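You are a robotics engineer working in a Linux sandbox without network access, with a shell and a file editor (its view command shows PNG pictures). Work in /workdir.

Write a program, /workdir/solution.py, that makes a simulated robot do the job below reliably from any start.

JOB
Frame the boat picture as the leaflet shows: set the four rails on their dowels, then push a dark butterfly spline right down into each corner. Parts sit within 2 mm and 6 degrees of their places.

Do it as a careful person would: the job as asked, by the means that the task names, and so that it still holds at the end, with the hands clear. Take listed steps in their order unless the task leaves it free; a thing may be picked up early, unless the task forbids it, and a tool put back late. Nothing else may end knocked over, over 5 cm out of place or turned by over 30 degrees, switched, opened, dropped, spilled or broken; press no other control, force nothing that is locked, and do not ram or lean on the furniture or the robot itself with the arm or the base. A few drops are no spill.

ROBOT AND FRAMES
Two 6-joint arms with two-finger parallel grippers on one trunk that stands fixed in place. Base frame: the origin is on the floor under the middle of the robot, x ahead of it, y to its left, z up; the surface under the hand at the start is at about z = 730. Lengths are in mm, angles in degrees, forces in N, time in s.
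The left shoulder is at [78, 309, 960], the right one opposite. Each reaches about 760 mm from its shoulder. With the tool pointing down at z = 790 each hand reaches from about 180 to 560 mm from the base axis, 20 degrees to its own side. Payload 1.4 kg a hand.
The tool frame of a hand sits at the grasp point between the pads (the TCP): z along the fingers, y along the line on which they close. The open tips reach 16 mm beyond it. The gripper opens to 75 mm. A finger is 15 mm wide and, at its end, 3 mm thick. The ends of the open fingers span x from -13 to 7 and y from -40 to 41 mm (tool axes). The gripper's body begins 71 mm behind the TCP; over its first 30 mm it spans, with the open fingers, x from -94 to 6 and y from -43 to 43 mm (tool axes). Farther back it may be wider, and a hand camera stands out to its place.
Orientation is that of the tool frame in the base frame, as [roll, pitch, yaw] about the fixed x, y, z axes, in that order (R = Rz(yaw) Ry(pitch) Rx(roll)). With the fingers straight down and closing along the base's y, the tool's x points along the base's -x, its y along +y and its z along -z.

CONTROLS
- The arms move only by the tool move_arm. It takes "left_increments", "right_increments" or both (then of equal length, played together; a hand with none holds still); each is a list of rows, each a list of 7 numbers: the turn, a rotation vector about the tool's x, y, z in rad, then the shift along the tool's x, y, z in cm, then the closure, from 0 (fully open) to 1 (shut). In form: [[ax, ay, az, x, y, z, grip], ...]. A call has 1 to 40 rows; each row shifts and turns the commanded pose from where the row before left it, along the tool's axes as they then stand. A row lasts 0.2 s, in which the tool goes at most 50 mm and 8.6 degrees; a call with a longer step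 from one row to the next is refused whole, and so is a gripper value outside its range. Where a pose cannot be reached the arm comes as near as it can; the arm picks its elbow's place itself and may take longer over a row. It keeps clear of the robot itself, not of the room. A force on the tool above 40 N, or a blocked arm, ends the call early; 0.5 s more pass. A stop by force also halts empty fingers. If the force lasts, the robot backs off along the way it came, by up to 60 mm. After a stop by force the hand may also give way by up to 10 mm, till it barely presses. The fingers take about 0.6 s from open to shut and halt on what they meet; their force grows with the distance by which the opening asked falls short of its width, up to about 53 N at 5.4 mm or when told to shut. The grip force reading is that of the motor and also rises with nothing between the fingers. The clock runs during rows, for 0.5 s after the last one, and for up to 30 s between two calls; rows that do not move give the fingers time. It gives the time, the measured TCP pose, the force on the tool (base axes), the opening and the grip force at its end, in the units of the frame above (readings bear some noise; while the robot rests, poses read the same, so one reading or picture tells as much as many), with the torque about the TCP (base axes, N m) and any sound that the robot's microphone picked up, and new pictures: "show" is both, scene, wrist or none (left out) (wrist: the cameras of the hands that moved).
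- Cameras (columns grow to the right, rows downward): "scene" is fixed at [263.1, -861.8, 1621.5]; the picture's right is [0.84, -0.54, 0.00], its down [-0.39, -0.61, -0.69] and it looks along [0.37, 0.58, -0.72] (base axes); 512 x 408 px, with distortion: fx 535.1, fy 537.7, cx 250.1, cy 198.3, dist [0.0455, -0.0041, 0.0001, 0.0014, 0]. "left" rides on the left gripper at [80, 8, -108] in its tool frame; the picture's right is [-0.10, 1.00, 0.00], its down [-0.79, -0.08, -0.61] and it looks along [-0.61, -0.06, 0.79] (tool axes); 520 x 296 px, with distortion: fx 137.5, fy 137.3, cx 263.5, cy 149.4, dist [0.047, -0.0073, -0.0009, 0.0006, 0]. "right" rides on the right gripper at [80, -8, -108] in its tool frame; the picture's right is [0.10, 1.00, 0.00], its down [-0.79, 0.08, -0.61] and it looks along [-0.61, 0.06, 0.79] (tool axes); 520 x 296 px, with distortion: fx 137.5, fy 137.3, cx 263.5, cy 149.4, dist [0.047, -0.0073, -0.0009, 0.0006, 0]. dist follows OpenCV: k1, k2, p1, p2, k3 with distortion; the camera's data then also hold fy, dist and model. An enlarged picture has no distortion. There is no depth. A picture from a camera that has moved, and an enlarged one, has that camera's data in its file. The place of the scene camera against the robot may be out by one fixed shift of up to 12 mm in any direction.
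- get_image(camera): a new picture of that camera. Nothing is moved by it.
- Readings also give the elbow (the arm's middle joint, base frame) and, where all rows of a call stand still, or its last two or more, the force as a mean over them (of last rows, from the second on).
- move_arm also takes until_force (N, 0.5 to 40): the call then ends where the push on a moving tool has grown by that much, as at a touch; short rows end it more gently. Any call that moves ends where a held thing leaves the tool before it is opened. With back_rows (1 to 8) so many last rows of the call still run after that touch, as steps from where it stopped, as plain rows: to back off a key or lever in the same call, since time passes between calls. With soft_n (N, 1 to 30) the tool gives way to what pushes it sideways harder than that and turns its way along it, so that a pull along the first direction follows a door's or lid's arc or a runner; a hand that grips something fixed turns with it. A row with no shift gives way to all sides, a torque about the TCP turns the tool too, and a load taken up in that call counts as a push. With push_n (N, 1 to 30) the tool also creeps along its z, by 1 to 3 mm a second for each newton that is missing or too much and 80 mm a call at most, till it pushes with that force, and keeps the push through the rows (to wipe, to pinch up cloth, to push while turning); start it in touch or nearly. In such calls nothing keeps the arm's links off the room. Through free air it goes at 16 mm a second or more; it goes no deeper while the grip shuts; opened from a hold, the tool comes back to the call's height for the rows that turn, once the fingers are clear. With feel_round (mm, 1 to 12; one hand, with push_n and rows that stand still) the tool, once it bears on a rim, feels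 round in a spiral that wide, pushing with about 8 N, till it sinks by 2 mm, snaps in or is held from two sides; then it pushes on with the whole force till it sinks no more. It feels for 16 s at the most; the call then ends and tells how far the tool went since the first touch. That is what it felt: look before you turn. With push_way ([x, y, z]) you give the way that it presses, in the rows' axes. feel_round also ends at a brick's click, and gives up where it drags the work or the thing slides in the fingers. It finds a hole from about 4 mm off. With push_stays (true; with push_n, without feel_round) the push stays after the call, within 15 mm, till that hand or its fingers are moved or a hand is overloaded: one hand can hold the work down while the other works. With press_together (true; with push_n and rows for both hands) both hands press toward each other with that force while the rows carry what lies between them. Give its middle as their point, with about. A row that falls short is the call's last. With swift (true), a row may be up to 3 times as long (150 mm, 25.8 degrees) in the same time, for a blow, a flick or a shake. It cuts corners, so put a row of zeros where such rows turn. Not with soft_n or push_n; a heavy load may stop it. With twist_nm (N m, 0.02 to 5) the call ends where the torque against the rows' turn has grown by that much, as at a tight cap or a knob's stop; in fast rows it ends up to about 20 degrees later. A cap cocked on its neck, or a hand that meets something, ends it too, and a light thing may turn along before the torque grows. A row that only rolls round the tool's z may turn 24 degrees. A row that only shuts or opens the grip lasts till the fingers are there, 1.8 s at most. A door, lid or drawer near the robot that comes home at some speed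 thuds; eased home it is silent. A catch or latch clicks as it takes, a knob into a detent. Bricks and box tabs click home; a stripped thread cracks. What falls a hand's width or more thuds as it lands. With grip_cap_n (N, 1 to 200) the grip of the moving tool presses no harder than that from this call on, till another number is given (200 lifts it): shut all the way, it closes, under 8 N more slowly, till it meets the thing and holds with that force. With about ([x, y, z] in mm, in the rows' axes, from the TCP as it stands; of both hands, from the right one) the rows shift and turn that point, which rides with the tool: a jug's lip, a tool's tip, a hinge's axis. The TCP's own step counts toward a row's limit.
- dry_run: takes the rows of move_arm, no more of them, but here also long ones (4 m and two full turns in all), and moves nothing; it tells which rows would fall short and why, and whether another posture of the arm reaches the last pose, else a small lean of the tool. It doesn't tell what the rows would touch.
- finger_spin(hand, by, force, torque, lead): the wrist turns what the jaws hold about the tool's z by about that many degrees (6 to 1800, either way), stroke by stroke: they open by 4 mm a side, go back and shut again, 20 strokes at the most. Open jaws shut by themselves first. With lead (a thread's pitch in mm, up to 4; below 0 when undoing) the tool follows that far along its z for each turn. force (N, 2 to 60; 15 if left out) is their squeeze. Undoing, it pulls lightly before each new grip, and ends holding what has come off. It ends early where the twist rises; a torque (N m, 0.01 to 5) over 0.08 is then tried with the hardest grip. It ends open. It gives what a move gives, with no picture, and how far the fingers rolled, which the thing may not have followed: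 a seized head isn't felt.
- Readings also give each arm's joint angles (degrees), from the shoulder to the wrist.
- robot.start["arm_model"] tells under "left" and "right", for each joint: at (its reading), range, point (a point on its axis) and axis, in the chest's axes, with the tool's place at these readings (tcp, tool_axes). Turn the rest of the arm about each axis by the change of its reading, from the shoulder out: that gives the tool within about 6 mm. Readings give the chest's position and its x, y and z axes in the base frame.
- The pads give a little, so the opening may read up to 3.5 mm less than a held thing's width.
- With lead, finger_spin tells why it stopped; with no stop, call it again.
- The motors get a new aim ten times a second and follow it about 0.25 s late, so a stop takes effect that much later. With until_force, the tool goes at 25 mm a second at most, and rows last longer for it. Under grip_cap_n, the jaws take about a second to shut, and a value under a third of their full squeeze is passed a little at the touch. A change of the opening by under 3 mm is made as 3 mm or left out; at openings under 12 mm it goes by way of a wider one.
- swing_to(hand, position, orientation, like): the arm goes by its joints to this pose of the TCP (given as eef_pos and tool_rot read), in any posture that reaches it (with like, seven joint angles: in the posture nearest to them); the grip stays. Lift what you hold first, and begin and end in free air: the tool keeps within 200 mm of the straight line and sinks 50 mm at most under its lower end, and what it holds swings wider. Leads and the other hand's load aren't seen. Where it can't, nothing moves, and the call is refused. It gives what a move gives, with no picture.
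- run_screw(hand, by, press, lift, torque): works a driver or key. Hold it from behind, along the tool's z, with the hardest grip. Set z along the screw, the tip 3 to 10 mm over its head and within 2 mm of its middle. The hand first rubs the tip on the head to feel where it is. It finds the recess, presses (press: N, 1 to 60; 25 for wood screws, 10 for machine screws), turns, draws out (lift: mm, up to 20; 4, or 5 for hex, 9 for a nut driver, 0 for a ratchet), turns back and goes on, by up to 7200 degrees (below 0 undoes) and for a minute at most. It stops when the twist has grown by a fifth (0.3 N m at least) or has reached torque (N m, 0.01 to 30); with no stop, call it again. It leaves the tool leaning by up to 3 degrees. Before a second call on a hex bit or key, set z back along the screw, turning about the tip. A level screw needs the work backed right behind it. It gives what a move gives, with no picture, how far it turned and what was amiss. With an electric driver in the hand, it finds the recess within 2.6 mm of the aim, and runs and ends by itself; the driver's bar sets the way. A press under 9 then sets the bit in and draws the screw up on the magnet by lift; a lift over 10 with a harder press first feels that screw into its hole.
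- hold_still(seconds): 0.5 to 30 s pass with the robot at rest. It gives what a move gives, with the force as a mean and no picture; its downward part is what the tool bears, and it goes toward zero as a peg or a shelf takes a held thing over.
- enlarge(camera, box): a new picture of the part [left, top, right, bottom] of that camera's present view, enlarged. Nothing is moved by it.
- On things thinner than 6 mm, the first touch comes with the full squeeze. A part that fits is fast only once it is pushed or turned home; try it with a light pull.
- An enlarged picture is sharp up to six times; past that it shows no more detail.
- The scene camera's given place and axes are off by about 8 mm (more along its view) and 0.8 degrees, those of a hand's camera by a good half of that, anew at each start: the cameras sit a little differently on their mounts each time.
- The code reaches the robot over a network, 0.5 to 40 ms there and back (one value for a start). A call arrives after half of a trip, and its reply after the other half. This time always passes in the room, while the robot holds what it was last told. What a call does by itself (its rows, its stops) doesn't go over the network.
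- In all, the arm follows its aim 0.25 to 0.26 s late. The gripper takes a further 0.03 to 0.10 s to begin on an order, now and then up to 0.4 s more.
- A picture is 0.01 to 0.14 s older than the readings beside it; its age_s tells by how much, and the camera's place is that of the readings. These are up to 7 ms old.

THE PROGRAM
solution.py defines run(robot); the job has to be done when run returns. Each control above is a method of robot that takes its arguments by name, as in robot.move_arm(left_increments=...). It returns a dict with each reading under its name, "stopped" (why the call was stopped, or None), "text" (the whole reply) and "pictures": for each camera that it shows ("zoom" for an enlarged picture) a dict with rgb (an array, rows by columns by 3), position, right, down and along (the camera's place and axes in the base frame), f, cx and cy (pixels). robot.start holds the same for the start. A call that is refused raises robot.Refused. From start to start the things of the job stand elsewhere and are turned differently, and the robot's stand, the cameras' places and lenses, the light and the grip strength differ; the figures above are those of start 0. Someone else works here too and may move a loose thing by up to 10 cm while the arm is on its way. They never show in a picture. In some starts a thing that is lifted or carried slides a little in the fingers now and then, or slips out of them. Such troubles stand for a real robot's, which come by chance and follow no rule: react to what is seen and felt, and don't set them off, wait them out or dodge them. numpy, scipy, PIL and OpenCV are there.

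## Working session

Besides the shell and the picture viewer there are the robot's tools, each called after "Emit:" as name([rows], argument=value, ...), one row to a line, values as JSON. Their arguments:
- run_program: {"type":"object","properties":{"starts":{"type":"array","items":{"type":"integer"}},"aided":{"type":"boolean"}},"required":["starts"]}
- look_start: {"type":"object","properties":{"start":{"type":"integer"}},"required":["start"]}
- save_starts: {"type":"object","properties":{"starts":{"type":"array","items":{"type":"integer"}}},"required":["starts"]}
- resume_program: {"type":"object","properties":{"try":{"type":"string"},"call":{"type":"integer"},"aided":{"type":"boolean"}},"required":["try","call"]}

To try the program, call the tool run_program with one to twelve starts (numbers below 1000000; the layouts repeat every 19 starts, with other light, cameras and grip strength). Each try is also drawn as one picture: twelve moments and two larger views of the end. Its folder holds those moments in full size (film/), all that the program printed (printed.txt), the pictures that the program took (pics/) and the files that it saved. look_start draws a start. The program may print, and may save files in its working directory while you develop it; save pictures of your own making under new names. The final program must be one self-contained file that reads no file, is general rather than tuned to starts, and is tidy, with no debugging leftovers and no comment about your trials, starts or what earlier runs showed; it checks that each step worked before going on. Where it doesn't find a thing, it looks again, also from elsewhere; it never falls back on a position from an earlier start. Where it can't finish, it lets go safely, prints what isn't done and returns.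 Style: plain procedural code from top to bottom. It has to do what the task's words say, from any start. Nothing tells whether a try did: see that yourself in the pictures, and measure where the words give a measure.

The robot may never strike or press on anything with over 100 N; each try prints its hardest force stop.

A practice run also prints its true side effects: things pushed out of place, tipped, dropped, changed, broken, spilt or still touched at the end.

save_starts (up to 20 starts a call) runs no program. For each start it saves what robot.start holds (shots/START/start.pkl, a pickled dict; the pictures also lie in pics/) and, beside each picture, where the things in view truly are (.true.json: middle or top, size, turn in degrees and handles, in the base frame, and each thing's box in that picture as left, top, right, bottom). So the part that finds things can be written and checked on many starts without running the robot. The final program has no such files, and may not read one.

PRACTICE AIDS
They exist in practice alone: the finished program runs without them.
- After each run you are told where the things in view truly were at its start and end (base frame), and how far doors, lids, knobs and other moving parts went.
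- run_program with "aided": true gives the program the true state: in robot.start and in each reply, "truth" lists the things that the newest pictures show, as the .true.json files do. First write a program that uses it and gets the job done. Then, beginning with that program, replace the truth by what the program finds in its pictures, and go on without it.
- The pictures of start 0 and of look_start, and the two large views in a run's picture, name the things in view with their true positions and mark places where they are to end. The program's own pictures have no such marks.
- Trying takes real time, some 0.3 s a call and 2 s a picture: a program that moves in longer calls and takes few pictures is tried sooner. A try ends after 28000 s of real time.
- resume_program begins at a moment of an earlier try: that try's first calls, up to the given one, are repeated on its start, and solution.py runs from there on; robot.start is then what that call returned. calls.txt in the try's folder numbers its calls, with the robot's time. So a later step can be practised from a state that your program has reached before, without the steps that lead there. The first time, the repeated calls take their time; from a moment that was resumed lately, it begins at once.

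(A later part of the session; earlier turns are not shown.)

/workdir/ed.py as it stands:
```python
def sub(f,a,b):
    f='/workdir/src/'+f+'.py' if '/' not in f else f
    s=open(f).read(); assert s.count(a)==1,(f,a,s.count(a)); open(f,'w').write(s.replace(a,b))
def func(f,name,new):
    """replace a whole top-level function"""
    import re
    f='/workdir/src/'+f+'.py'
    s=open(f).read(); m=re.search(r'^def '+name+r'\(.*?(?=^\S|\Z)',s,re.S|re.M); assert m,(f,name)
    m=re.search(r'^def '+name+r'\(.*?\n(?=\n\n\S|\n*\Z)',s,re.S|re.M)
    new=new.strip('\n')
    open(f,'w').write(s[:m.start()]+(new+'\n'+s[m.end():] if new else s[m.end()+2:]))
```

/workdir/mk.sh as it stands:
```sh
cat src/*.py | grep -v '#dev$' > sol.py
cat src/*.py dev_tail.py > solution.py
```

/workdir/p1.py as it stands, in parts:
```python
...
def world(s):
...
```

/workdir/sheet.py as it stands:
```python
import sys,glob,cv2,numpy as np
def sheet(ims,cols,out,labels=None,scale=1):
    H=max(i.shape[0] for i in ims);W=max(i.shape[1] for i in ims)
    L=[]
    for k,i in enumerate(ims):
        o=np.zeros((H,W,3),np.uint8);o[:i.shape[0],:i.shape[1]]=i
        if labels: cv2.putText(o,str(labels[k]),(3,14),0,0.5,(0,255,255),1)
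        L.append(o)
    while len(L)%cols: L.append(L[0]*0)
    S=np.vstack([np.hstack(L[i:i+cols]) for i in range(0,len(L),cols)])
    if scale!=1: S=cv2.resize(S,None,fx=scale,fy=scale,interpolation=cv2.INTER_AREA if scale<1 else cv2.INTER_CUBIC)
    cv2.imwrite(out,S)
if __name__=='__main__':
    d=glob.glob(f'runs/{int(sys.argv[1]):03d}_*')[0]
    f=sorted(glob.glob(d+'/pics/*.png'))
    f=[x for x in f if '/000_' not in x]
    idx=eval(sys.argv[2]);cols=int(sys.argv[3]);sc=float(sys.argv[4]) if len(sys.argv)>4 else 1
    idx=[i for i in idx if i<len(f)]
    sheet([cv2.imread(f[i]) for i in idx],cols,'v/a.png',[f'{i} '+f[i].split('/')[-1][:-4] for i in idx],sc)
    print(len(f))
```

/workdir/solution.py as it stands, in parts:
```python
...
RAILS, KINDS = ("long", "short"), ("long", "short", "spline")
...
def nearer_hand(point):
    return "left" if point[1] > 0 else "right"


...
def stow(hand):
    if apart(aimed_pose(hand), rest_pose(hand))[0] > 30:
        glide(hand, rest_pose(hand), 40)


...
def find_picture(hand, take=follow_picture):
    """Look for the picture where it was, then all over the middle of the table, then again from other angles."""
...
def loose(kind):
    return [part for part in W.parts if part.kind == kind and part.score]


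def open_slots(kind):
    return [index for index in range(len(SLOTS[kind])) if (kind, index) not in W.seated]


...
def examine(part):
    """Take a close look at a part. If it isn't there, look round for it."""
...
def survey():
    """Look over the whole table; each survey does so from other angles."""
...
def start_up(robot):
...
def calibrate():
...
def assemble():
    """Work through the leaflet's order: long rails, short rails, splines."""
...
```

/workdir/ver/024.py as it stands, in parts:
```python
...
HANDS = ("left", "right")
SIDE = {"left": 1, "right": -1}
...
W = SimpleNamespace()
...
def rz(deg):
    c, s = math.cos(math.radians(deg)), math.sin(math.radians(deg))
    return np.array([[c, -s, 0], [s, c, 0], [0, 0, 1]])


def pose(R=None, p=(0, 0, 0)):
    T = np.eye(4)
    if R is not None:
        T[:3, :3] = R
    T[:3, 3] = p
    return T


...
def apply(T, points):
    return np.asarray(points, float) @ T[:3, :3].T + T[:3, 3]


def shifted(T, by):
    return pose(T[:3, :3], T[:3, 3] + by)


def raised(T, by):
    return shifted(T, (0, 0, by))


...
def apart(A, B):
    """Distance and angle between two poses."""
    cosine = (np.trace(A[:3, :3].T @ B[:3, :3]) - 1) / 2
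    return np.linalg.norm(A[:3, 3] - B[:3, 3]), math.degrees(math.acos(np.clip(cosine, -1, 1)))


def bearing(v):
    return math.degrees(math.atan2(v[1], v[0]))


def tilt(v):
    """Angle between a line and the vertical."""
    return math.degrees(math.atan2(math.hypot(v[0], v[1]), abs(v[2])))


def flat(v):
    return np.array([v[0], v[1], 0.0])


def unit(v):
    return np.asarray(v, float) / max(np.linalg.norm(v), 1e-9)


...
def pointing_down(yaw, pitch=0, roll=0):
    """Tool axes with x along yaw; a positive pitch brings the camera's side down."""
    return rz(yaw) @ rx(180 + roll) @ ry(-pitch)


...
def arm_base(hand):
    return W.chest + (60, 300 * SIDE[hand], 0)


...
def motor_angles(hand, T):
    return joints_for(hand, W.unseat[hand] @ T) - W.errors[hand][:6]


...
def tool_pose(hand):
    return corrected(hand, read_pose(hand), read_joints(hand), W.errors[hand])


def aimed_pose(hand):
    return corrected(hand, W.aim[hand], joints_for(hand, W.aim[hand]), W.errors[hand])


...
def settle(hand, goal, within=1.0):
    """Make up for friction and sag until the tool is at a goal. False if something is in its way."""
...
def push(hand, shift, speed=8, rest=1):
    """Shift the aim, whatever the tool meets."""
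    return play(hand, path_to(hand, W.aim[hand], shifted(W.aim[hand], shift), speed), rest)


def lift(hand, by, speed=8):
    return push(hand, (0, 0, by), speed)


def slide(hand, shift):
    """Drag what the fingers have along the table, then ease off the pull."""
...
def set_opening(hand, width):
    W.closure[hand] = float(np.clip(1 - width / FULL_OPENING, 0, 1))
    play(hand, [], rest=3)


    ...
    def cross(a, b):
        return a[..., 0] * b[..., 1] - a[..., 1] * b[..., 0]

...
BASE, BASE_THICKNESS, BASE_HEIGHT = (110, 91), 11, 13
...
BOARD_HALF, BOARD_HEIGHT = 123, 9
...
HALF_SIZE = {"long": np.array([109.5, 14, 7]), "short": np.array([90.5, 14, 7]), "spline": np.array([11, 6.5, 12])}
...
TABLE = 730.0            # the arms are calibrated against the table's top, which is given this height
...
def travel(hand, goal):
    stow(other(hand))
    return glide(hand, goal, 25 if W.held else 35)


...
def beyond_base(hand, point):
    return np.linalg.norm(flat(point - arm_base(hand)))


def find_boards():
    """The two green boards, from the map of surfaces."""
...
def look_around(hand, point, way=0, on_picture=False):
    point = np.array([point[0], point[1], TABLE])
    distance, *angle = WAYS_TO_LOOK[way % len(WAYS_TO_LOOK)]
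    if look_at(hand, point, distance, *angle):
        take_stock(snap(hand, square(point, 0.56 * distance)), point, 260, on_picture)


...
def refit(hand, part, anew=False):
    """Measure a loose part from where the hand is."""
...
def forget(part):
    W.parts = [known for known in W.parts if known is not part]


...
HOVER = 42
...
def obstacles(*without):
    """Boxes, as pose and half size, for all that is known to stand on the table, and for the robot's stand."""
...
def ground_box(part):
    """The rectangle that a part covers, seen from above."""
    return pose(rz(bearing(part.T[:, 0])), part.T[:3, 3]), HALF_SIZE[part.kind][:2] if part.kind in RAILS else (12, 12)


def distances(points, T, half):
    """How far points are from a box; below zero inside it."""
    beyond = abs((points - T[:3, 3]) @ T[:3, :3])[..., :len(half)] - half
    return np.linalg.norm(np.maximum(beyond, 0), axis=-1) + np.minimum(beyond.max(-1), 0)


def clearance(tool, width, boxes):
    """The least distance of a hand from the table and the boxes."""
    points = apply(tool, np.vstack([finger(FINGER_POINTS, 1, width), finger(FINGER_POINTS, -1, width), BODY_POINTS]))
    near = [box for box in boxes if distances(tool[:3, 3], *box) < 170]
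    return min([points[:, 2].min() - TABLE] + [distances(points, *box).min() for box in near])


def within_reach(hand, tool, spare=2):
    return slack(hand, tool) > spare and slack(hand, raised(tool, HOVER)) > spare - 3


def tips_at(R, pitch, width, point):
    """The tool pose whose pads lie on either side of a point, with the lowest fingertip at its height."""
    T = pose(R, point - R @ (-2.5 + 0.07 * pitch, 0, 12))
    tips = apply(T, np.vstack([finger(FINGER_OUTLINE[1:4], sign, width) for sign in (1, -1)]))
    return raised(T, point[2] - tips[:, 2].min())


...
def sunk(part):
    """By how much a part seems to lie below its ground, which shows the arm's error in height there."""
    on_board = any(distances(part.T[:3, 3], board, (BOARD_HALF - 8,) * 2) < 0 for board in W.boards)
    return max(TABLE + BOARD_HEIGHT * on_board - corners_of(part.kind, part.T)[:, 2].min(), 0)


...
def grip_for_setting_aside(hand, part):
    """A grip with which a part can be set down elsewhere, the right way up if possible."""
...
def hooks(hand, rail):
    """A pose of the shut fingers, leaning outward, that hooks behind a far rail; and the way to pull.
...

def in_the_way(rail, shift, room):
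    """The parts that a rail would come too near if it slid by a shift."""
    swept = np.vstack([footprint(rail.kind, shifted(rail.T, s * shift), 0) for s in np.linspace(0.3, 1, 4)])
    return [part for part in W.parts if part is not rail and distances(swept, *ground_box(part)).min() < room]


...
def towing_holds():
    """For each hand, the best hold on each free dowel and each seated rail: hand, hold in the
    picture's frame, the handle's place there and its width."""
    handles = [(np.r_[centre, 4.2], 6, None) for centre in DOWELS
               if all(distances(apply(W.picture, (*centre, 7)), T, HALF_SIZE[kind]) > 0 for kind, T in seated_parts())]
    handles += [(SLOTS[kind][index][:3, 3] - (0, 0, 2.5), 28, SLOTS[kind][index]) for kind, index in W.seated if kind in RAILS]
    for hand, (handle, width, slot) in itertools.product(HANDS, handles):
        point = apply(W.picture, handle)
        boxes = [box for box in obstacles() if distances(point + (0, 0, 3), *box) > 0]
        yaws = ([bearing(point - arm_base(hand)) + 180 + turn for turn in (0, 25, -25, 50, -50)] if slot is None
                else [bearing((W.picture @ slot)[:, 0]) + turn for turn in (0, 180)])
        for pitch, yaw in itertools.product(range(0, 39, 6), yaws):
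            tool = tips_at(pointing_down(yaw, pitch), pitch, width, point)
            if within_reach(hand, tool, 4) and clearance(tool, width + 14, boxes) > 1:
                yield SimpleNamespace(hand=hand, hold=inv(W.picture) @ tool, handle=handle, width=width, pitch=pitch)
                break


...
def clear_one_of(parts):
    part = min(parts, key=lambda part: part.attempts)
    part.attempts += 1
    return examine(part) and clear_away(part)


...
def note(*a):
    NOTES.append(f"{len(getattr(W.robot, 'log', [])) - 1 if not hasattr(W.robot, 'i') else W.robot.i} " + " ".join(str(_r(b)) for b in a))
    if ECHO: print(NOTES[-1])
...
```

```bash
cd /workdir; cp -r src /tmp/src024; python - <<'E'
from ed import *
sub('g_plan','itertools.product(range(0, 39, 6), yaws)','itertools.product((*range(0, 43, 6), 46), yaws)')
sub('g_plan','''def in_the_way(rail, shift, room):''','''def drag_route(hand, rail, end):
    """The shifts that draw an end of a rail toward the arm; from behind a board they lead round its corner."""
    inward = unit(flat(arm_base(hand) - end))
    for board in W.boards:
        if rail.T[2, 3] < TABLE + 12 and distances(end + 60 * inward, board, (BOARD_HALF,) * 2) < 25:
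            out = max((sign * board[:3, axis] for axis in (0, 1) for sign in (1, -1)),
                      key=lambda way: way @ (rail.T - board)[:3, 3])
            side = np.cross((0, 0, 1), out)
            side *= np.sign(side @ (end - rail.T[:3, 3]))
            if out @ inward < -0.5:
                return [side * max(BOARD_HALF + 55 - side @ (end - board[:3, 3]), 0), -140 * out]
            return [120 * side]
    return [110 * inward]


def drags(hand, rail):
    """A pose of the shut fingertips, leaning outward, on top of a far rail near an end; and the shifts that draw it in."""
    boxes, error, found = obstacles(rail), sunk(rail), []
    crowd = [ground_box(part) for part in W.parts if part is not rail] + [(W.picture, BASE)]
    for sign, lean, flip in itertools.product((1, -1), range(15, 56, 4), (1, -1)):
        end = apply(rail.T, (sign * (HALF_SIZE[rail.kind][0] - 42), 0, 0))
        top = end + (0, 0, abs(rail.T[2, 1:3]) @ HALF_SIZE[rail.kind][1:])
        tool = tips_at(pointing_down(bearing(end - arm_base(hand)) + 90 * flip, 0, -lean * flip), 0, 0, top)
        shifts = drag_route(hand, rail, end)
        stops = np.cumsum([np.zeros(3), *shifts], 0)
        if all(within_reach(hand, shifted(tool, stop), 3) for stop in stops):
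            room = min(distances(end + np.linspace(stops[:-1], stops[1:], 8), *box).min() for box in crowd)
            found.append((lean + 0.1 * abs(end + stops[-1])[1] + 0.3 * beyond_base(hand, end + stops[-1])
                          + 3 * max(50 - room, 0) + 0.1 * abs(motor_angles(hand, tool)[5]), tool, shifts, stops))
    return next(((tool, shifts) for _, tool, shifts, stops in sorted(found, key=lambda entry: entry[0])
                 if all(clearance(shifted(raised(tool, error), stop), 0, boxes) > 1.5 for stop in stops)), None)


def in_the_way(rail, shift, room):''')
func('h_do','rake','''
def reach_for(hand, rail, tool, above):
    """Bring the shut fingertips so far above a pose at a far rail, by sight. Gives that pose as measured anew, or None."""
    set_opening(hand, 0)
    planned = rail.T
    if not (travel(hand, raised(tool, HOVER)) and refit(hand, rail)) or apart(rail.T, planned)[0] > 10:
        return None
    goal = shifted(tool, (rail.T - planned)[:3, 3])
    return goal if settle(hand, raised(goal, above), 1.5) else None


def find_again(hand, rail, shift):
    """Lift the hand from a rail that it has moved, and see where the rail and the boards now are."""
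    lift(hand, HOVER)
    forget(rail)
    look_around(hand, rail.T[:3, 3] + shift)
    find_boards()


def drag(hand, rail):
    """Press the fingertips lightly on a far rail and draw it nearer."""
    plan = drags(hand, rail)
    note("drag", rail.T[:3, 3], plan and (tilt(plan[0][:3, 2]), plan[0][:3, 3], plan[1]))  #dev
    goal = plan and reach_for(hand, rail, plan[0], 14)
    if goal is None:
        return False
    if settle(hand, raised(goal, 4), 1.5):
        for shift in [(0, 0, -12), *plan[1]]:
            ok = push(hand, shift, 8)  #dev
            note("   dragged", (tool_pose(hand) - goal)[:3, 3], (aimed_pose(hand) - tool_pose(hand))[:3, 3], W.now[hand + "_contact_force"])  #dev
            if not ok:
                break
    find_again(hand, rail, sum(plan[1]))
    return True


def rake(hand, rail):
    """Pull a rail that is beyond grasping toward the arm, after clearing its way. One that can't be hooked is dragged."""
    hook = hooks(hand, rail)
    if hook is None:
        return drag(hand, rail)
    tool, way = hook
    length = np.clip(beyond_base(hand, rail.T[:3, 3]) - 525, 30, 100)
    while length > 25 and in_the_way(rail, way * length, 19):
        length -= 4
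    blockers = in_the_way(rail, way * length, 19)
    note("rake", rail.T[:3, 3], tilt(tool[:3, 2]), length, way, len(blockers))  #dev
    if blockers:
        return clear_one_of(blockers)
    goal = reach_for(hand, rail, tool, 16)
    if goal is None:
        return False
    if settle(hand, goal, 1.2):
        slide(hand, way * (length + 8))
        push(hand, -5 * way)
    find_again(hand, rail, way * length)
    return True
''')
E
sh mk.sh; cat > k2.py <<'E'
from p1 import *
S.ECHO=False
for s in (12,16,2,3,18,7,15,0):
  for hand in HANDS:
    world(s);W.picture=pose(rz(5),(380,20,743))
    bs=[b for b in W.boards if b[1,3]*SIDE[hand]>0]
    if not bs: continue
    b=bs[0];out=max((g*b[:3,a] for a in(0,1) for g in(1,-1)),key=lambda w:w[0])
    rail=[p for p in W.parts if p.kind=='long' and p.T[1,3]*SIDE[hand]>0][0];o=[]
    for gap in (2,15,30,45):
        rail.T=pose(rz(bearing(out)+90),flat(b[:3,3])+out*(134+gap)+(0,0,737))
        g=grip_for_setting_aside(hand,rail);k=hooks(hand,rail);d=drags(hand,rail)
        o.append(f"d={beyond_base(hand,rail.T[:3,3]):.0f} {'G' if g else ''}{'H' if k else ''}{d and (round(tilt(d[0][:3,2])),d[0][:2,3].round().tolist(),[x[:2].round().tolist() for x in d[1]])}")
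    print(s,hand,*o,sep=' | ')
world(0);W.parts=[];W.boards=[]
for y in (0,60):
    out=[]
    for yaw in range(0,180,15):
        for x in range(860,600,-10):
            W.picture=pose(rz(yaw),(x,y,743))
            if next(towing_holds(),None): break
        out.append(x)
    print('tow',y,out)
E
timeout 550 python k2.py
```

```text
12 | left | d=653 (35, [705.0, 265.0], [[0.0, -110.0], [-140.0, -0.0]]) | d=666 (39, [717.0, 265.0], [[0.0, -110.0], [-140.0, -0.0]]) | d=681 (43, [732.0, 265.0], [[0.0, -110.0], [-140.0, -0.0]]) | d=696 (47, [746.0, 265.0], [[0.0, -110.0], [-140.0, -0.0]])
12 | right | d=652 (39, [705.0, -210.0], [[2.0, 110.0], [-140.0, 2.0]]) | d=665 (43, [718.0, -211.0], [[2.0, 110.0], [-140.0, 2.0]]) | d=680 (51, [732.0, -211.0], [[2.0, 110.0], [-140.0, 2.0]]) | d=695 (55, [746.0, -211.0], [[2.0, 110.0], [-140.0, 2.0]])
16 | left | d=657 (31, [700.0, 225.0], [[-17.0, -109.0], [-138.0, 22.0]]) | d=670 (35, [712.0, 223.0], [[-17.0, -109.0], [-138.0, 22.0]]) | d=685 (39, [727.0, 221.0], [[-17.0, -109.0], [-138.0, 22.0]]) | d=700 (47, [740.0, 219.0], [[-17.0, -109.0], [-138.0, 22.0]])
16 | right | d=674 (47, [725.0, -221.0], [[-0.0, 111.0], [-140.0, -0.0]]) | d=687 (51, [737.0, -221.0], [[-0.0, 111.0], [-140.0, -0.0]]) | d=702 (55, [752.0, -221.0], [[-0.0, 111.0], [-140.0, -0.0]]) | d=717 None
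2 | left | d=644 (27, [686.0, 301.0], [[-15.0, -109.0], [-139.0, 19.0]]) | d=657 (31, [698.0, 304.0], [[-15.0, -109.0], [-139.0, 19.0]]) | d=672 (35, [712.0, 302.0], [[-15.0, -109.0], [-139.0, 19.0]]) | d=686 (39, [726.0, 300.0], [[-15.0, -109.0], [-139.0, 19.0]])
2 | right | d=640 (27, [687.0, -294.0], [[-6.0, -110.0], [-140.0, 7.0]]) | d=653 (31, [699.0, -295.0], [[-6.0, -110.0], [-140.0, 7.0]]) | d=668 (35, [713.0, -296.0], [[-6.0, -110.0], [-140.0, 7.0]]) | d=683 (39, [728.0, -296.0], [[-6.0, -110.0], [-140.0, 7.0]])
3 | left | d=615 (19, [647.0, 380.0], [[-10.0, -110.0], [-139.0, 12.0]]) | d=627 (23, [660.0, 379.0], [[-10.0, -110.0], [-139.0, 12.0]]) | d=641 (27, [674.0, 377.0], [[-10.0, -110.0], [-139.0, 12.0]]) | d=656 (31, [688.0, 376.0], [[-10.0, -110.0], [-139.0, 12.0]])
3 | right | d=618 (19, [651.0, -280.0], [[-29.0, -107.0], [-135.0, 36.0]]) | d=630 (23, [663.0, -283.0], [[-29.0, -107.0], [-135.0, 36.0]]) | d=644 (27, [676.0, -287.0], [[-29.0, -107.0], [-135.0, 36.0]]) | d=658 (31, [690.0, -291.0], [[-29.0, -107.0], [-135.0, 36.0]])
18 | right | d=659 (47, [724.0, -281.0], [[25.0, 108.0], [-136.0, 31.0]]) | d=672 (35, [708.0, -419.0], [[-25.0, -108.0], [-136.0, 31.0]]) | d=687 (43, [721.0, -422.0], [[-25.0, -108.0], [-136.0, 31.0]]) | d=702 (47, [735.0, -425.0], [[-25.0, -108.0], [-136.0, 31.0]])
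7 | left | d=615 (27, [668.0, 356.0], [[19.0, -109.0], [-138.0, -24.0]]) | d=628 (31, [681.0, 358.0], [[19.0, -109.0], [-138.0, -24.0]]) | d=643 (35, [695.0, 361.0], [[19.0, -109.0], [-138.0, -24.0]]) | d=658 (39, [709.0, 363.0], [[19.0, -109.0], [-138.0, -24.0]])
7 | right | d=633 (27, [679.0, -260.0], [[0.0, -110.0], [-140.0, -0.0]]) | d=646 (31, [691.0, -260.0], [[0.0, -110.0], [-140.0, -0.0]]) | d=661 (35, [705.0, -260.0], [[0.0, -110.0], [-140.0, -0.0]]) | d=676 (39, [720.0, -260.0], [[0.0, -110.0], [-140.0, -0.0]])
15 | left | d=634 (23, [664.0, 407.0], [[-40.0, 103.0], [-131.0, -50.0]]) | d=647 (27, [675.0, 412.0], [[-40.0, 103.0], [-131.0, -50.0]]) | d=661 (31, [688.0, 417.0], [[-40.0, 103.0], [-131.0, -50.0]]) | d=676 (35, [702.0, 422.0], [[-40.0, 103.0], [-131.0, -50.0]])
15 | right | d=643 (35, [701.0, -317.0], [[17.0, 109.0], [-138.0, 22.0]]) | d=656 (39, [713.0, -319.0], [[17.0, 109.0], [-138.0, 22.0]]) | d=671 (43, [727.0, -321.0], [[17.0, 109.0], [-138.0, 22.0]]) | d=686 (51, [741.0, -323.0], [[17.0, 109.0], [-138.0, 22.0]])
0 | left | d=628 (35, [677.0, 162.0], [[0.0, -110.0], [-140.0, -0.0]]) | d=641 (39, [689.0, 162.0], [[0.0, -110.0], [-140.0, -0.0]]) | d=656 (43, [703.0, 162.0], [[0.0, -110.0], [-140.0, -0.0]]) | d=670 (51, [717.0, 162.0], [[0.0, -110.0], [-140.0, -0.0]])
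0 | right | d=613 (31, [674.0, -313.0], [[21.0, 108.0], [-137.0, 27.0]]) | d=626 (35, [686.0, -315.0], [[21.0, 108.0], [-137.0, 27.0]]) | d=641 (39, [700.0, -318.0], [[21.0, 108.0], [-137.0, 27.0]]) | d=656 (43, [715.0, -321.0], [[21.0, 108.0], [-137.0, 27.0]])
tow 0 [770, 770, 770, 770, 760, 760, 760, 760, 760, 770, 770, 770]
tow 60 [790, 790, 780, 780, 770, 770, 780, 780, 780, 790, 790, 790]
```

```bash
cd /workdir; cat > stage1.py <<'E'

# ---- practice only: first push the long rails off their boards, and a far picture farther
def shove(hand, point, way, length):
    set_opening(hand, 0)
    for lean, flip in itertools.product(range(15, 56, 4), (1, -1)):
        tool = tips_at(pointing_down(bearing(way) + 90 * flip, 0, -lean * flip), 0, 0, point)
        if within_reach(hand, tool, 1) and within_reach(hand, shifted(tool, way * length), 1): break
    else:
        note("cannot shove"); return
    note("shove", hand, point, way, length, lean)
    travel(hand, raised(tool, HOVER)); settle(hand, raised(tool, 14), 1.5); settle(hand, tool, 1.2)
    slide(hand, way * length); push(hand, -6 * way); lift(hand, HOVER)
def _run(robot):
    start_up(robot); calibrate(); survey()
    for rail in loose("long"):
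        hand = nearer_hand(rail.T[:3, 3]); examine(rail)
        board = min(W.boards, key=lambda b: apart(b, rail.T)[0])
        out = max((g * board[:3, a] for a in (0, 1) for g in (1, -1)), key=lambda w: w[0])
        if abs(rail.T[:3, 0] @ out) < 0.15:
            shove(hand, flat(rail.T[:3, 3]) - out * 22 + (0, 0, 742), out, 8 + 123 + 14 + 9 - out @ (rail.T - board)[:3, 3])
    if W.picture[0, 3] > 680:
        hand = nearer_hand(W.picture[:3, 3])
        out = max((g * W.picture[:3, a] for a in (0, 1) for g in (1, -1)), key=lambda w: w[0])
        half = 91 if abs(out @ W.picture[:3, 1]) > 0.7 else 110
        shove(hand, flat(W.picture[:3, 3]) - out * (half + 10) + (0, 0, 736), out, 10 + 745 + 0.25 * abs(W.picture[1, 3]) - W.picture[0, 3])
        W.place += 1
    for hand in HANDS: stow(hand)
    W.parts, W.surveys = [], 0
    find_picture("left")
    note("STAGED", W.picture[:3, 3])
    assemble()
    for hand in HANDS: stow(hand)
    print([len(open_slots(k)) for k in KINDS])
E
sh mk.sh; cat stage1.py >> solution.py; cp solution.py ver/025.py; python -c "import solution"
```

```text
(no output)
```

Emit:
run_program(starts=[12,4,18,15], aided=true)

```text
start 12: the program ran to its end; ended at 2521 s after 1999 calls; force stops 0; side effects: none; picture: runs/025_start12/film.png
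truly, at the start (base frame, mm): boat picture middle [612.0, -2.0, 744.0], turned -161.0 degrees; long rail middle [656.0, 335.0, 746.0], turned -90.0 degrees; short rail middle [581.0, 325.0, 746.0], turned -87.0 degrees; butterfly spline middle [511.0, 411.0, 751.0], turned -176.0 degrees; butterfly spline middle [467.0, 297.0, 751.0], turned 81.0 degrees; long rail middle [656.0, -278.0, 746.0], turned 89.0 degrees; short rail middle [575.0, -237.0, 746.0], turned 101.0 degrees; butterfly spline middle [382.0, -104.0, 742.0], turned 34.0 degrees; butterfly spline middle [410.0, -297.0, 742.0], turned -13.0 degrees; left rail board middle [576.0, 335.0, 734.0], turned -90.0 degrees; right rail board middle [576.0, -277.0, 734.0], turned -91.0 degrees
truly, at the end (base frame, mm): boat picture middle [302.0, 84.0, 744.0], turned 176.0 degrees; long rail middle [297.0, 7.0, 751.0], turned -4.0 degrees; short rail middle [206.0, 90.0, 751.0], turned -93.0 degrees; butterfly spline middle [382.0, 397.0, 751.0], turned -174.0 degrees; butterfly spline middle [343.0, 282.0, 751.0], turned 84.0 degrees; long rail middle [307.0, 161.0, 751.0], turned 176.0 degrees; short rail middle [398.0, 77.0, 751.0], turned 86.0 degrees; butterfly spline middle [205.0, 16.0, 756.0], turned -49.0 degrees; butterfly spline middle [213.0, 164.0, 756.0], turned 42.0 degrees; left rail board middle [449.0, 324.0, 734.0], turned -87.0 degrees; right rail board middle [530.0, -290.0, 734.0], turned -85.0 degrees
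[0, 0, 2]
calls 2000 cpu 256 t 2521.1

start 4: the program ran to its end; ended at 1803 s after 1159 calls; force stops 0; side effects: none; picture: runs/025_start4/film.png
truly, at the start (base frame, mm): boat picture middle [611.0, 89.0, 744.0], turned 10.0 degrees; long rail middle [628.0, 380.0, 746.0], turned -90.0 degrees; short rail middle [519.0, 384.0, 746.0], turned -93.0 degrees; butterfly spline middle [478.0, 400.0, 751.0], turned -80.0 degrees; butterfly spline middle [382.0, 316.0, 742.0], turned -53.0 degrees; long rail middle [625.0, -233.0, 746.0], turned 95.0 degrees; short rail middle [550.0, -229.0, 746.0], turned 98.0 degrees; butterfly spline middle [355.0, -117.0, 742.0], turned -74.0 degrees; butterfly spline middle [478.0, -265.0, 751.0], turned 0.0 degrees; left rail board middle [548.0, 380.0, 734.0], turned -90.0 degrees; right rail board middle [546.0, -240.0, 734.0], turned -85.0 degrees
truly, at the end (base frame, mm): boat picture middle [371.0, 18.0, 744.0], turned -1.0 degrees; long rail middle [373.0, 95.0, 751.0], turned 179.0 degrees; short rail middle [275.0, 19.0, 751.0], turned -91.0 degrees; butterfly spline middle [279.0, 93.0, 756.0], turned -136.0 degrees; butterfly spline middle [466.0, 90.0, 756.0], turned -46.0 degrees; long rail middle [370.0, -59.0, 751.0], turned -1.0 degrees; short rail middle [468.0, 17.0, 751.0], turned 89.0 degrees; butterfly spline middle [277.0, -54.0, 756.0], turned -46.0 degrees; butterfly spline middle [463.0, -57.0, 756.0], turned -136.0 degrees; left rail board middle [465.0, 382.0, 734.0], turned -93.0 degrees; right rail board middle [489.0, -217.0, 734.0], turned -93.0 degrees
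[0, 0, 0]
calls 1160 cpu 264 t 1802.6

start 18: the program ran to its end; ended at 1143 s after 916 calls; force stops 0; side effects: none; picture: runs/025_start18/film.png
truly, at the start (base frame, mm): boat picture middle [693.0, -18.0, 744.0], turned -88.0 degrees; long rail middle [677.0, 291.0, 746.0], turned -87.0 degrees; short rail middle [567.0, 291.0, 746.0], turned -100.0 degrees; butterfly spline middle [434.0, 299.0, 742.0], turned -65.0 degrees; butterfly spline middle [485.0, 142.0, 742.0], turned 34.0 degrees; long rail middle [654.0, -383.0, 746.0], turned -118.0 degrees; short rail middle [592.0, -309.0, 746.0], turned 80.0 degrees; butterfly spline middle [498.0, -226.0, 751.0], turned -119.0 degrees; butterfly spline middle [512.0, -322.0, 751.0], turned -18.0 degrees; right rail board middle [585.0, -318.0, 734.0], turned -103.0 degrees
truly, at the end (base frame, mm): boat picture middle [385.0, 38.0, 744.0], turned -78.0 degrees; long rail middle [460.0, 53.0, 751.0], turned 102.0 degrees; short rail middle [366.0, 132.0, 751.0], turned -168.0 degrees; butterfly spline middle [294.0, 114.0, 756.0], turned -123.0 degrees; butterfly spline middle [439.0, 143.0, 756.0], turned 146.0 degrees; long rail middle [310.0, 22.0, 751.0], turned -79.0 degrees; short rail middle [405.0, -56.0, 751.0], turned 12.0 degrees; butterfly spline middle [332.0, -69.0, 756.0], turned -32.0 degrees; butterfly spline middle [477.0, -38.0, 756.0], turned -123.0 degrees; right rail board middle [585.0, -318.0, 734.0], turned -103.0 degrees; left rail board middle [597.0, 286.0, 734.0], turned -87.0 degrees
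[0, 0, 0]
calls 917 cpu 46 t 1142.8

start 15: the program ran to its end; ended at 1767 s after 1283 calls; force stops 0; side effects: none; picture: runs/025_start15/film.png
truly, at the start (base frame, mm): boat picture middle [634.0, -48.0, 744.0], turned 35.0 degrees; long rail middle [641.0, 323.0, 746.0], turned -69.0 degrees; short rail middle [575.0, 287.0, 746.0], turned -66.0 degrees; butterfly spline middle [467.0, 367.0, 751.0], turned -121.0 degrees; butterfly spline middle [477.0, 227.0, 751.0], turned 51.0 degrees; long rail middle [642.0, -378.0, 746.0], turned 81.0 degrees; short rail middle [570.0, -356.0, 746.0], turned 84.0 degrees; butterfly spline middle [417.0, -200.0, 742.0], turned 175.0 degrees; butterfly spline middle [345.0, -322.0, 742.0], turned -104.0 degrees; left rail board middle [566.0, 294.0, 734.0], turned -69.0 degrees; right rail board middle [563.0, -365.0, 734.0], turned -99.0 degrees
truly, at the end (base frame, mm): boat picture middle [398.0, -42.0, 744.0], turned 111.0 degrees; long rail middle [470.0, -14.0, 751.0], turned 111.0 degrees; short rail middle [364.0, 48.0, 751.0], turned -159.0 degrees; butterfly spline middle [296.0, 19.0, 756.0], turned -114.0 degrees; butterfly spline middle [434.0, 72.0, 756.0], turned -24.0 degrees; long rail middle [326.0, -69.0, 751.0], turned -69.0 degrees; short rail middle [432.0, -131.0, 751.0], turned 21.0 degrees; butterfly spline middle [362.0, -155.0, 756.0], turned 156.0 degrees; butterfly spline middle [500.0, -102.0, 756.0], turned -115.0 degrees; right rail board middle [530.0, -377.0, 734.0], turned -91.0 degrees; left rail board middle [564.0, 298.0, 734.0], turned -70.0 degrees
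[0, 0, 0]
calls 1284 cpu 139 t 1767.5
```

```bash
cd /workdir; ls; wc -l src/*.py; diff -r src /tmp/src024 | head -200
```

```text
b1.py
b2.py
b3.py
ba.py
d1.py
dev_tail.py
dg.py
dump.py
dv.py
e10.py
e11.py
e12.py
e13.py
e14.py
e15.py
e16.py
e17.py
e18.py
e19.py
e2.py
e3.py
e4.py
e5.py
e6.py
e7.py
e8.py
e9.py
ed.py
fl.py
g1.py
g10.py
g11.py
g2.py
g3.py
g4.py
g5.py
g6.py
g7.py
g8.py
g9.py
grab.py
h1.py
j1.py
k1.py
k2.py
kin.py
lay.py
ld.py
lu.py
m1.py
m2.py
mk.sh
nt.sh
p1.py
p2.py
p3.py
pic.py
pics
q1.py
q10.py
q2.py
q3.py
q4.py
q5.py
q6.py
q7.py
q8.py
q9.py
replay.py
res.py
rp.py
runs
sheet.py
shots
sol.py
solution.py
src
st.py
st2.py
st3.py
st4.py
stage1.py
start0
state.py
t1.py
t2.py
t3.py
t4.py
t5.py
t6.py
t7.py
t8.py
t9.py
trk.py
tw.py
v
ver
xlib.py
y1.py
y2.py
y3.py
y4.py
y5.py
y6.py
  107 src/a_head.py
  225 src/b_arm.py
  207 src/c_cam.py
  110 src/d_shapes.py
  261 src/e_look.py
  312 src/f_find.py
  333 src/g_plan.py
  400 src/h_do.py
   88 src/z_run.py
 2043 total
diff -r src/g_plan.py /tmp/src024/g_plan.py
219,251d218
< def drag_route(hand, rail, end):
<     """The shifts that draw an end of a rail toward the arm; from behind a board they lead round its corner."""
<     inward = unit(flat(arm_base(hand) - end))
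<     for board in W.boards:
<         if rail.T[2, 3] < TABLE + 12 and distances(end + 60 * inward, board, (BOARD_HALF,) * 2) < 25:
<             out = max((sign * board[:3, axis] for axis in (0, 1) for sign in (1, -1)),
<                       key=lambda way: way @ (rail.T - board)[:3, 3])
<             side = np.cross((0, 0, 1), out)
<             side *= np.sign(side @ (end - rail.T[:3, 3]))
<             if out @ inward < -0.5:
<                 return [side * max(BOARD_HALF + 55 - side @ (end - board[:3, 3]), 0), -140 * out]
<             return [120 * side]
<     return [110 * inward]
< 
< 
< def drags(hand, rail):
<     """A pose of the shut fingertips, leaning outward, on top of a far rail near an end; and the shifts that draw it in."""
<     boxes, error, found = obstacles(rail), sunk(rail), []
<     crowd = [ground_box(part) for part in W.parts if part is not rail] + [(W.picture, BASE)]
<     for sign, lean, flip in itertools.product((1, -1), range(15, 56, 4), (1, -1)):
<         end = apply(rail.T, (sign * (HALF_SIZE[rail.kind][0] - 42), 0, 0))
<         top = end + (0, 0, abs(rail.T[2, 1:3]) @ HALF_SIZE[rail.kind][1:])
<         tool = tips_at(pointing_down(bearing(end - arm_base(hand)) + 90 * flip, 0, -lean * flip), 0, 0, top)
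<         shifts = drag_route(hand, rail, end)
<         stops = np.cumsum([np.zeros(3), *shifts], 0)
<         if all(within_reach(hand, shifted(tool, stop), 3) for stop in stops):
<             room = min(distances(end + np.linspace(stops[:-1], stops[1:], 8), *box).min() for box in crowd)
<             found.append((lean + 0.1 * abs(end + stops[-1])[1] + 0.3 * beyond_base(hand, end + stops[-1])
<                           + 3 * max(50 - room, 0) + 0.1 * abs(motor_angles(hand, tool)[5]), tool, shifts, stops))
<     return next(((tool, shifts) for _, tool, shifts, stops in sorted(found, key=lambda entry: entry[0])
<                  if all(clearance(shifted(raised(tool, error), stop), 0, boxes) > 1.5 for stop in stops)), None)
< 
< 
289c256
<         for pitch, yaw in itertools.product((*range(0, 43, 6), 46), yaws):
---
>         for pitch, yaw in itertools.product(range(0, 39, 6), yaws):
diff -r src/h_do.py /tmp/src024/h_do.py
290,324d289
< def reach_for(hand, rail, tool, above):
<     """Bring the shut fingertips so far above a pose at a far rail, by sight. Gives that pose as measured anew, or None."""
<     set_opening(hand, 0)
<     planned = rail.T
<     if not (travel(hand, raised(tool, HOVER)) and refit(hand, rail)) or apart(rail.T, planned)[0] > 10:
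<         return None
<     goal = shifted(tool, (rail.T - planned)[:3, 3])
<     return goal if settle(hand, raised(goal, above), 1.5) else None
< 
< 
< def find_again(hand, rail, shift):
<     """Lift the hand from a rail that it has moved, and see where the rail and the boards now are."""
<     lift(hand, HOVER)
<     forget(rail)
<     look_around(hand, rail.T[:3, 3] + shift)
<     find_boards()
< 
< 
< def drag(hand, rail):
<     """Press the fingertips lightly on a far rail and draw it nearer."""
<     plan = drags(hand, rail)
<     note("drag", rail.T[:3, 3], plan and (tilt(plan[0][:3, 2]), plan[0][:3, 3], plan[1]))  #dev
<     goal = plan and reach_for(hand, rail, plan[0], 14)
<     if goal is None:
<         return False
<     if settle(hand, raised(goal, 4), 1.5):
<         for shift in [(0, 0, -12), *plan[1]]:
<             ok = push(hand, shift, 8)  #dev
<             note("   dragged", (tool_pose(hand) - goal)[:3, 3], (aimed_pose(hand) - tool_pose(hand))[:3, 3], W.now[hand + "_contact_force"])  #dev
<             if not ok:
<                 break
<     find_again(hand, rail, sum(plan[1]))
<     return True
< 
< 
326c291
<     """Pull a rail that is beyond grasping toward the arm, after clearing its way. One that can't be hooked is dragged."""
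---
>     """Pull a rail that is beyond grasping toward the arm, after clearing its way."""
329c294
<         return drag(hand, rail)
---
>         return False
338,339c303,305
<     goal = reach_for(hand, rail, tool, 16)
<     if goal is None:
---
>     set_opening(hand, 0)
>     planned = rail.T
>     if not (travel(hand, raised(tool, HOVER)) and refit(hand, rail)) or apart(rail.T, planned)[0] > 10:
341c307,308
<     if settle(hand, goal, 1.2):
---
>     goal = shifted(tool, (rail.T - planned)[:3, 3])
>     if settle(hand, raised(goal, 16), 1.5) and settle(hand, goal, 1.2):
344c311,314
<     find_again(hand, rail, way * length)
---
>     lift(hand, HOVER)
>     forget(rail)
>     look_around(hand, planned[:3, 3] + way * length)
>     find_boards()
```

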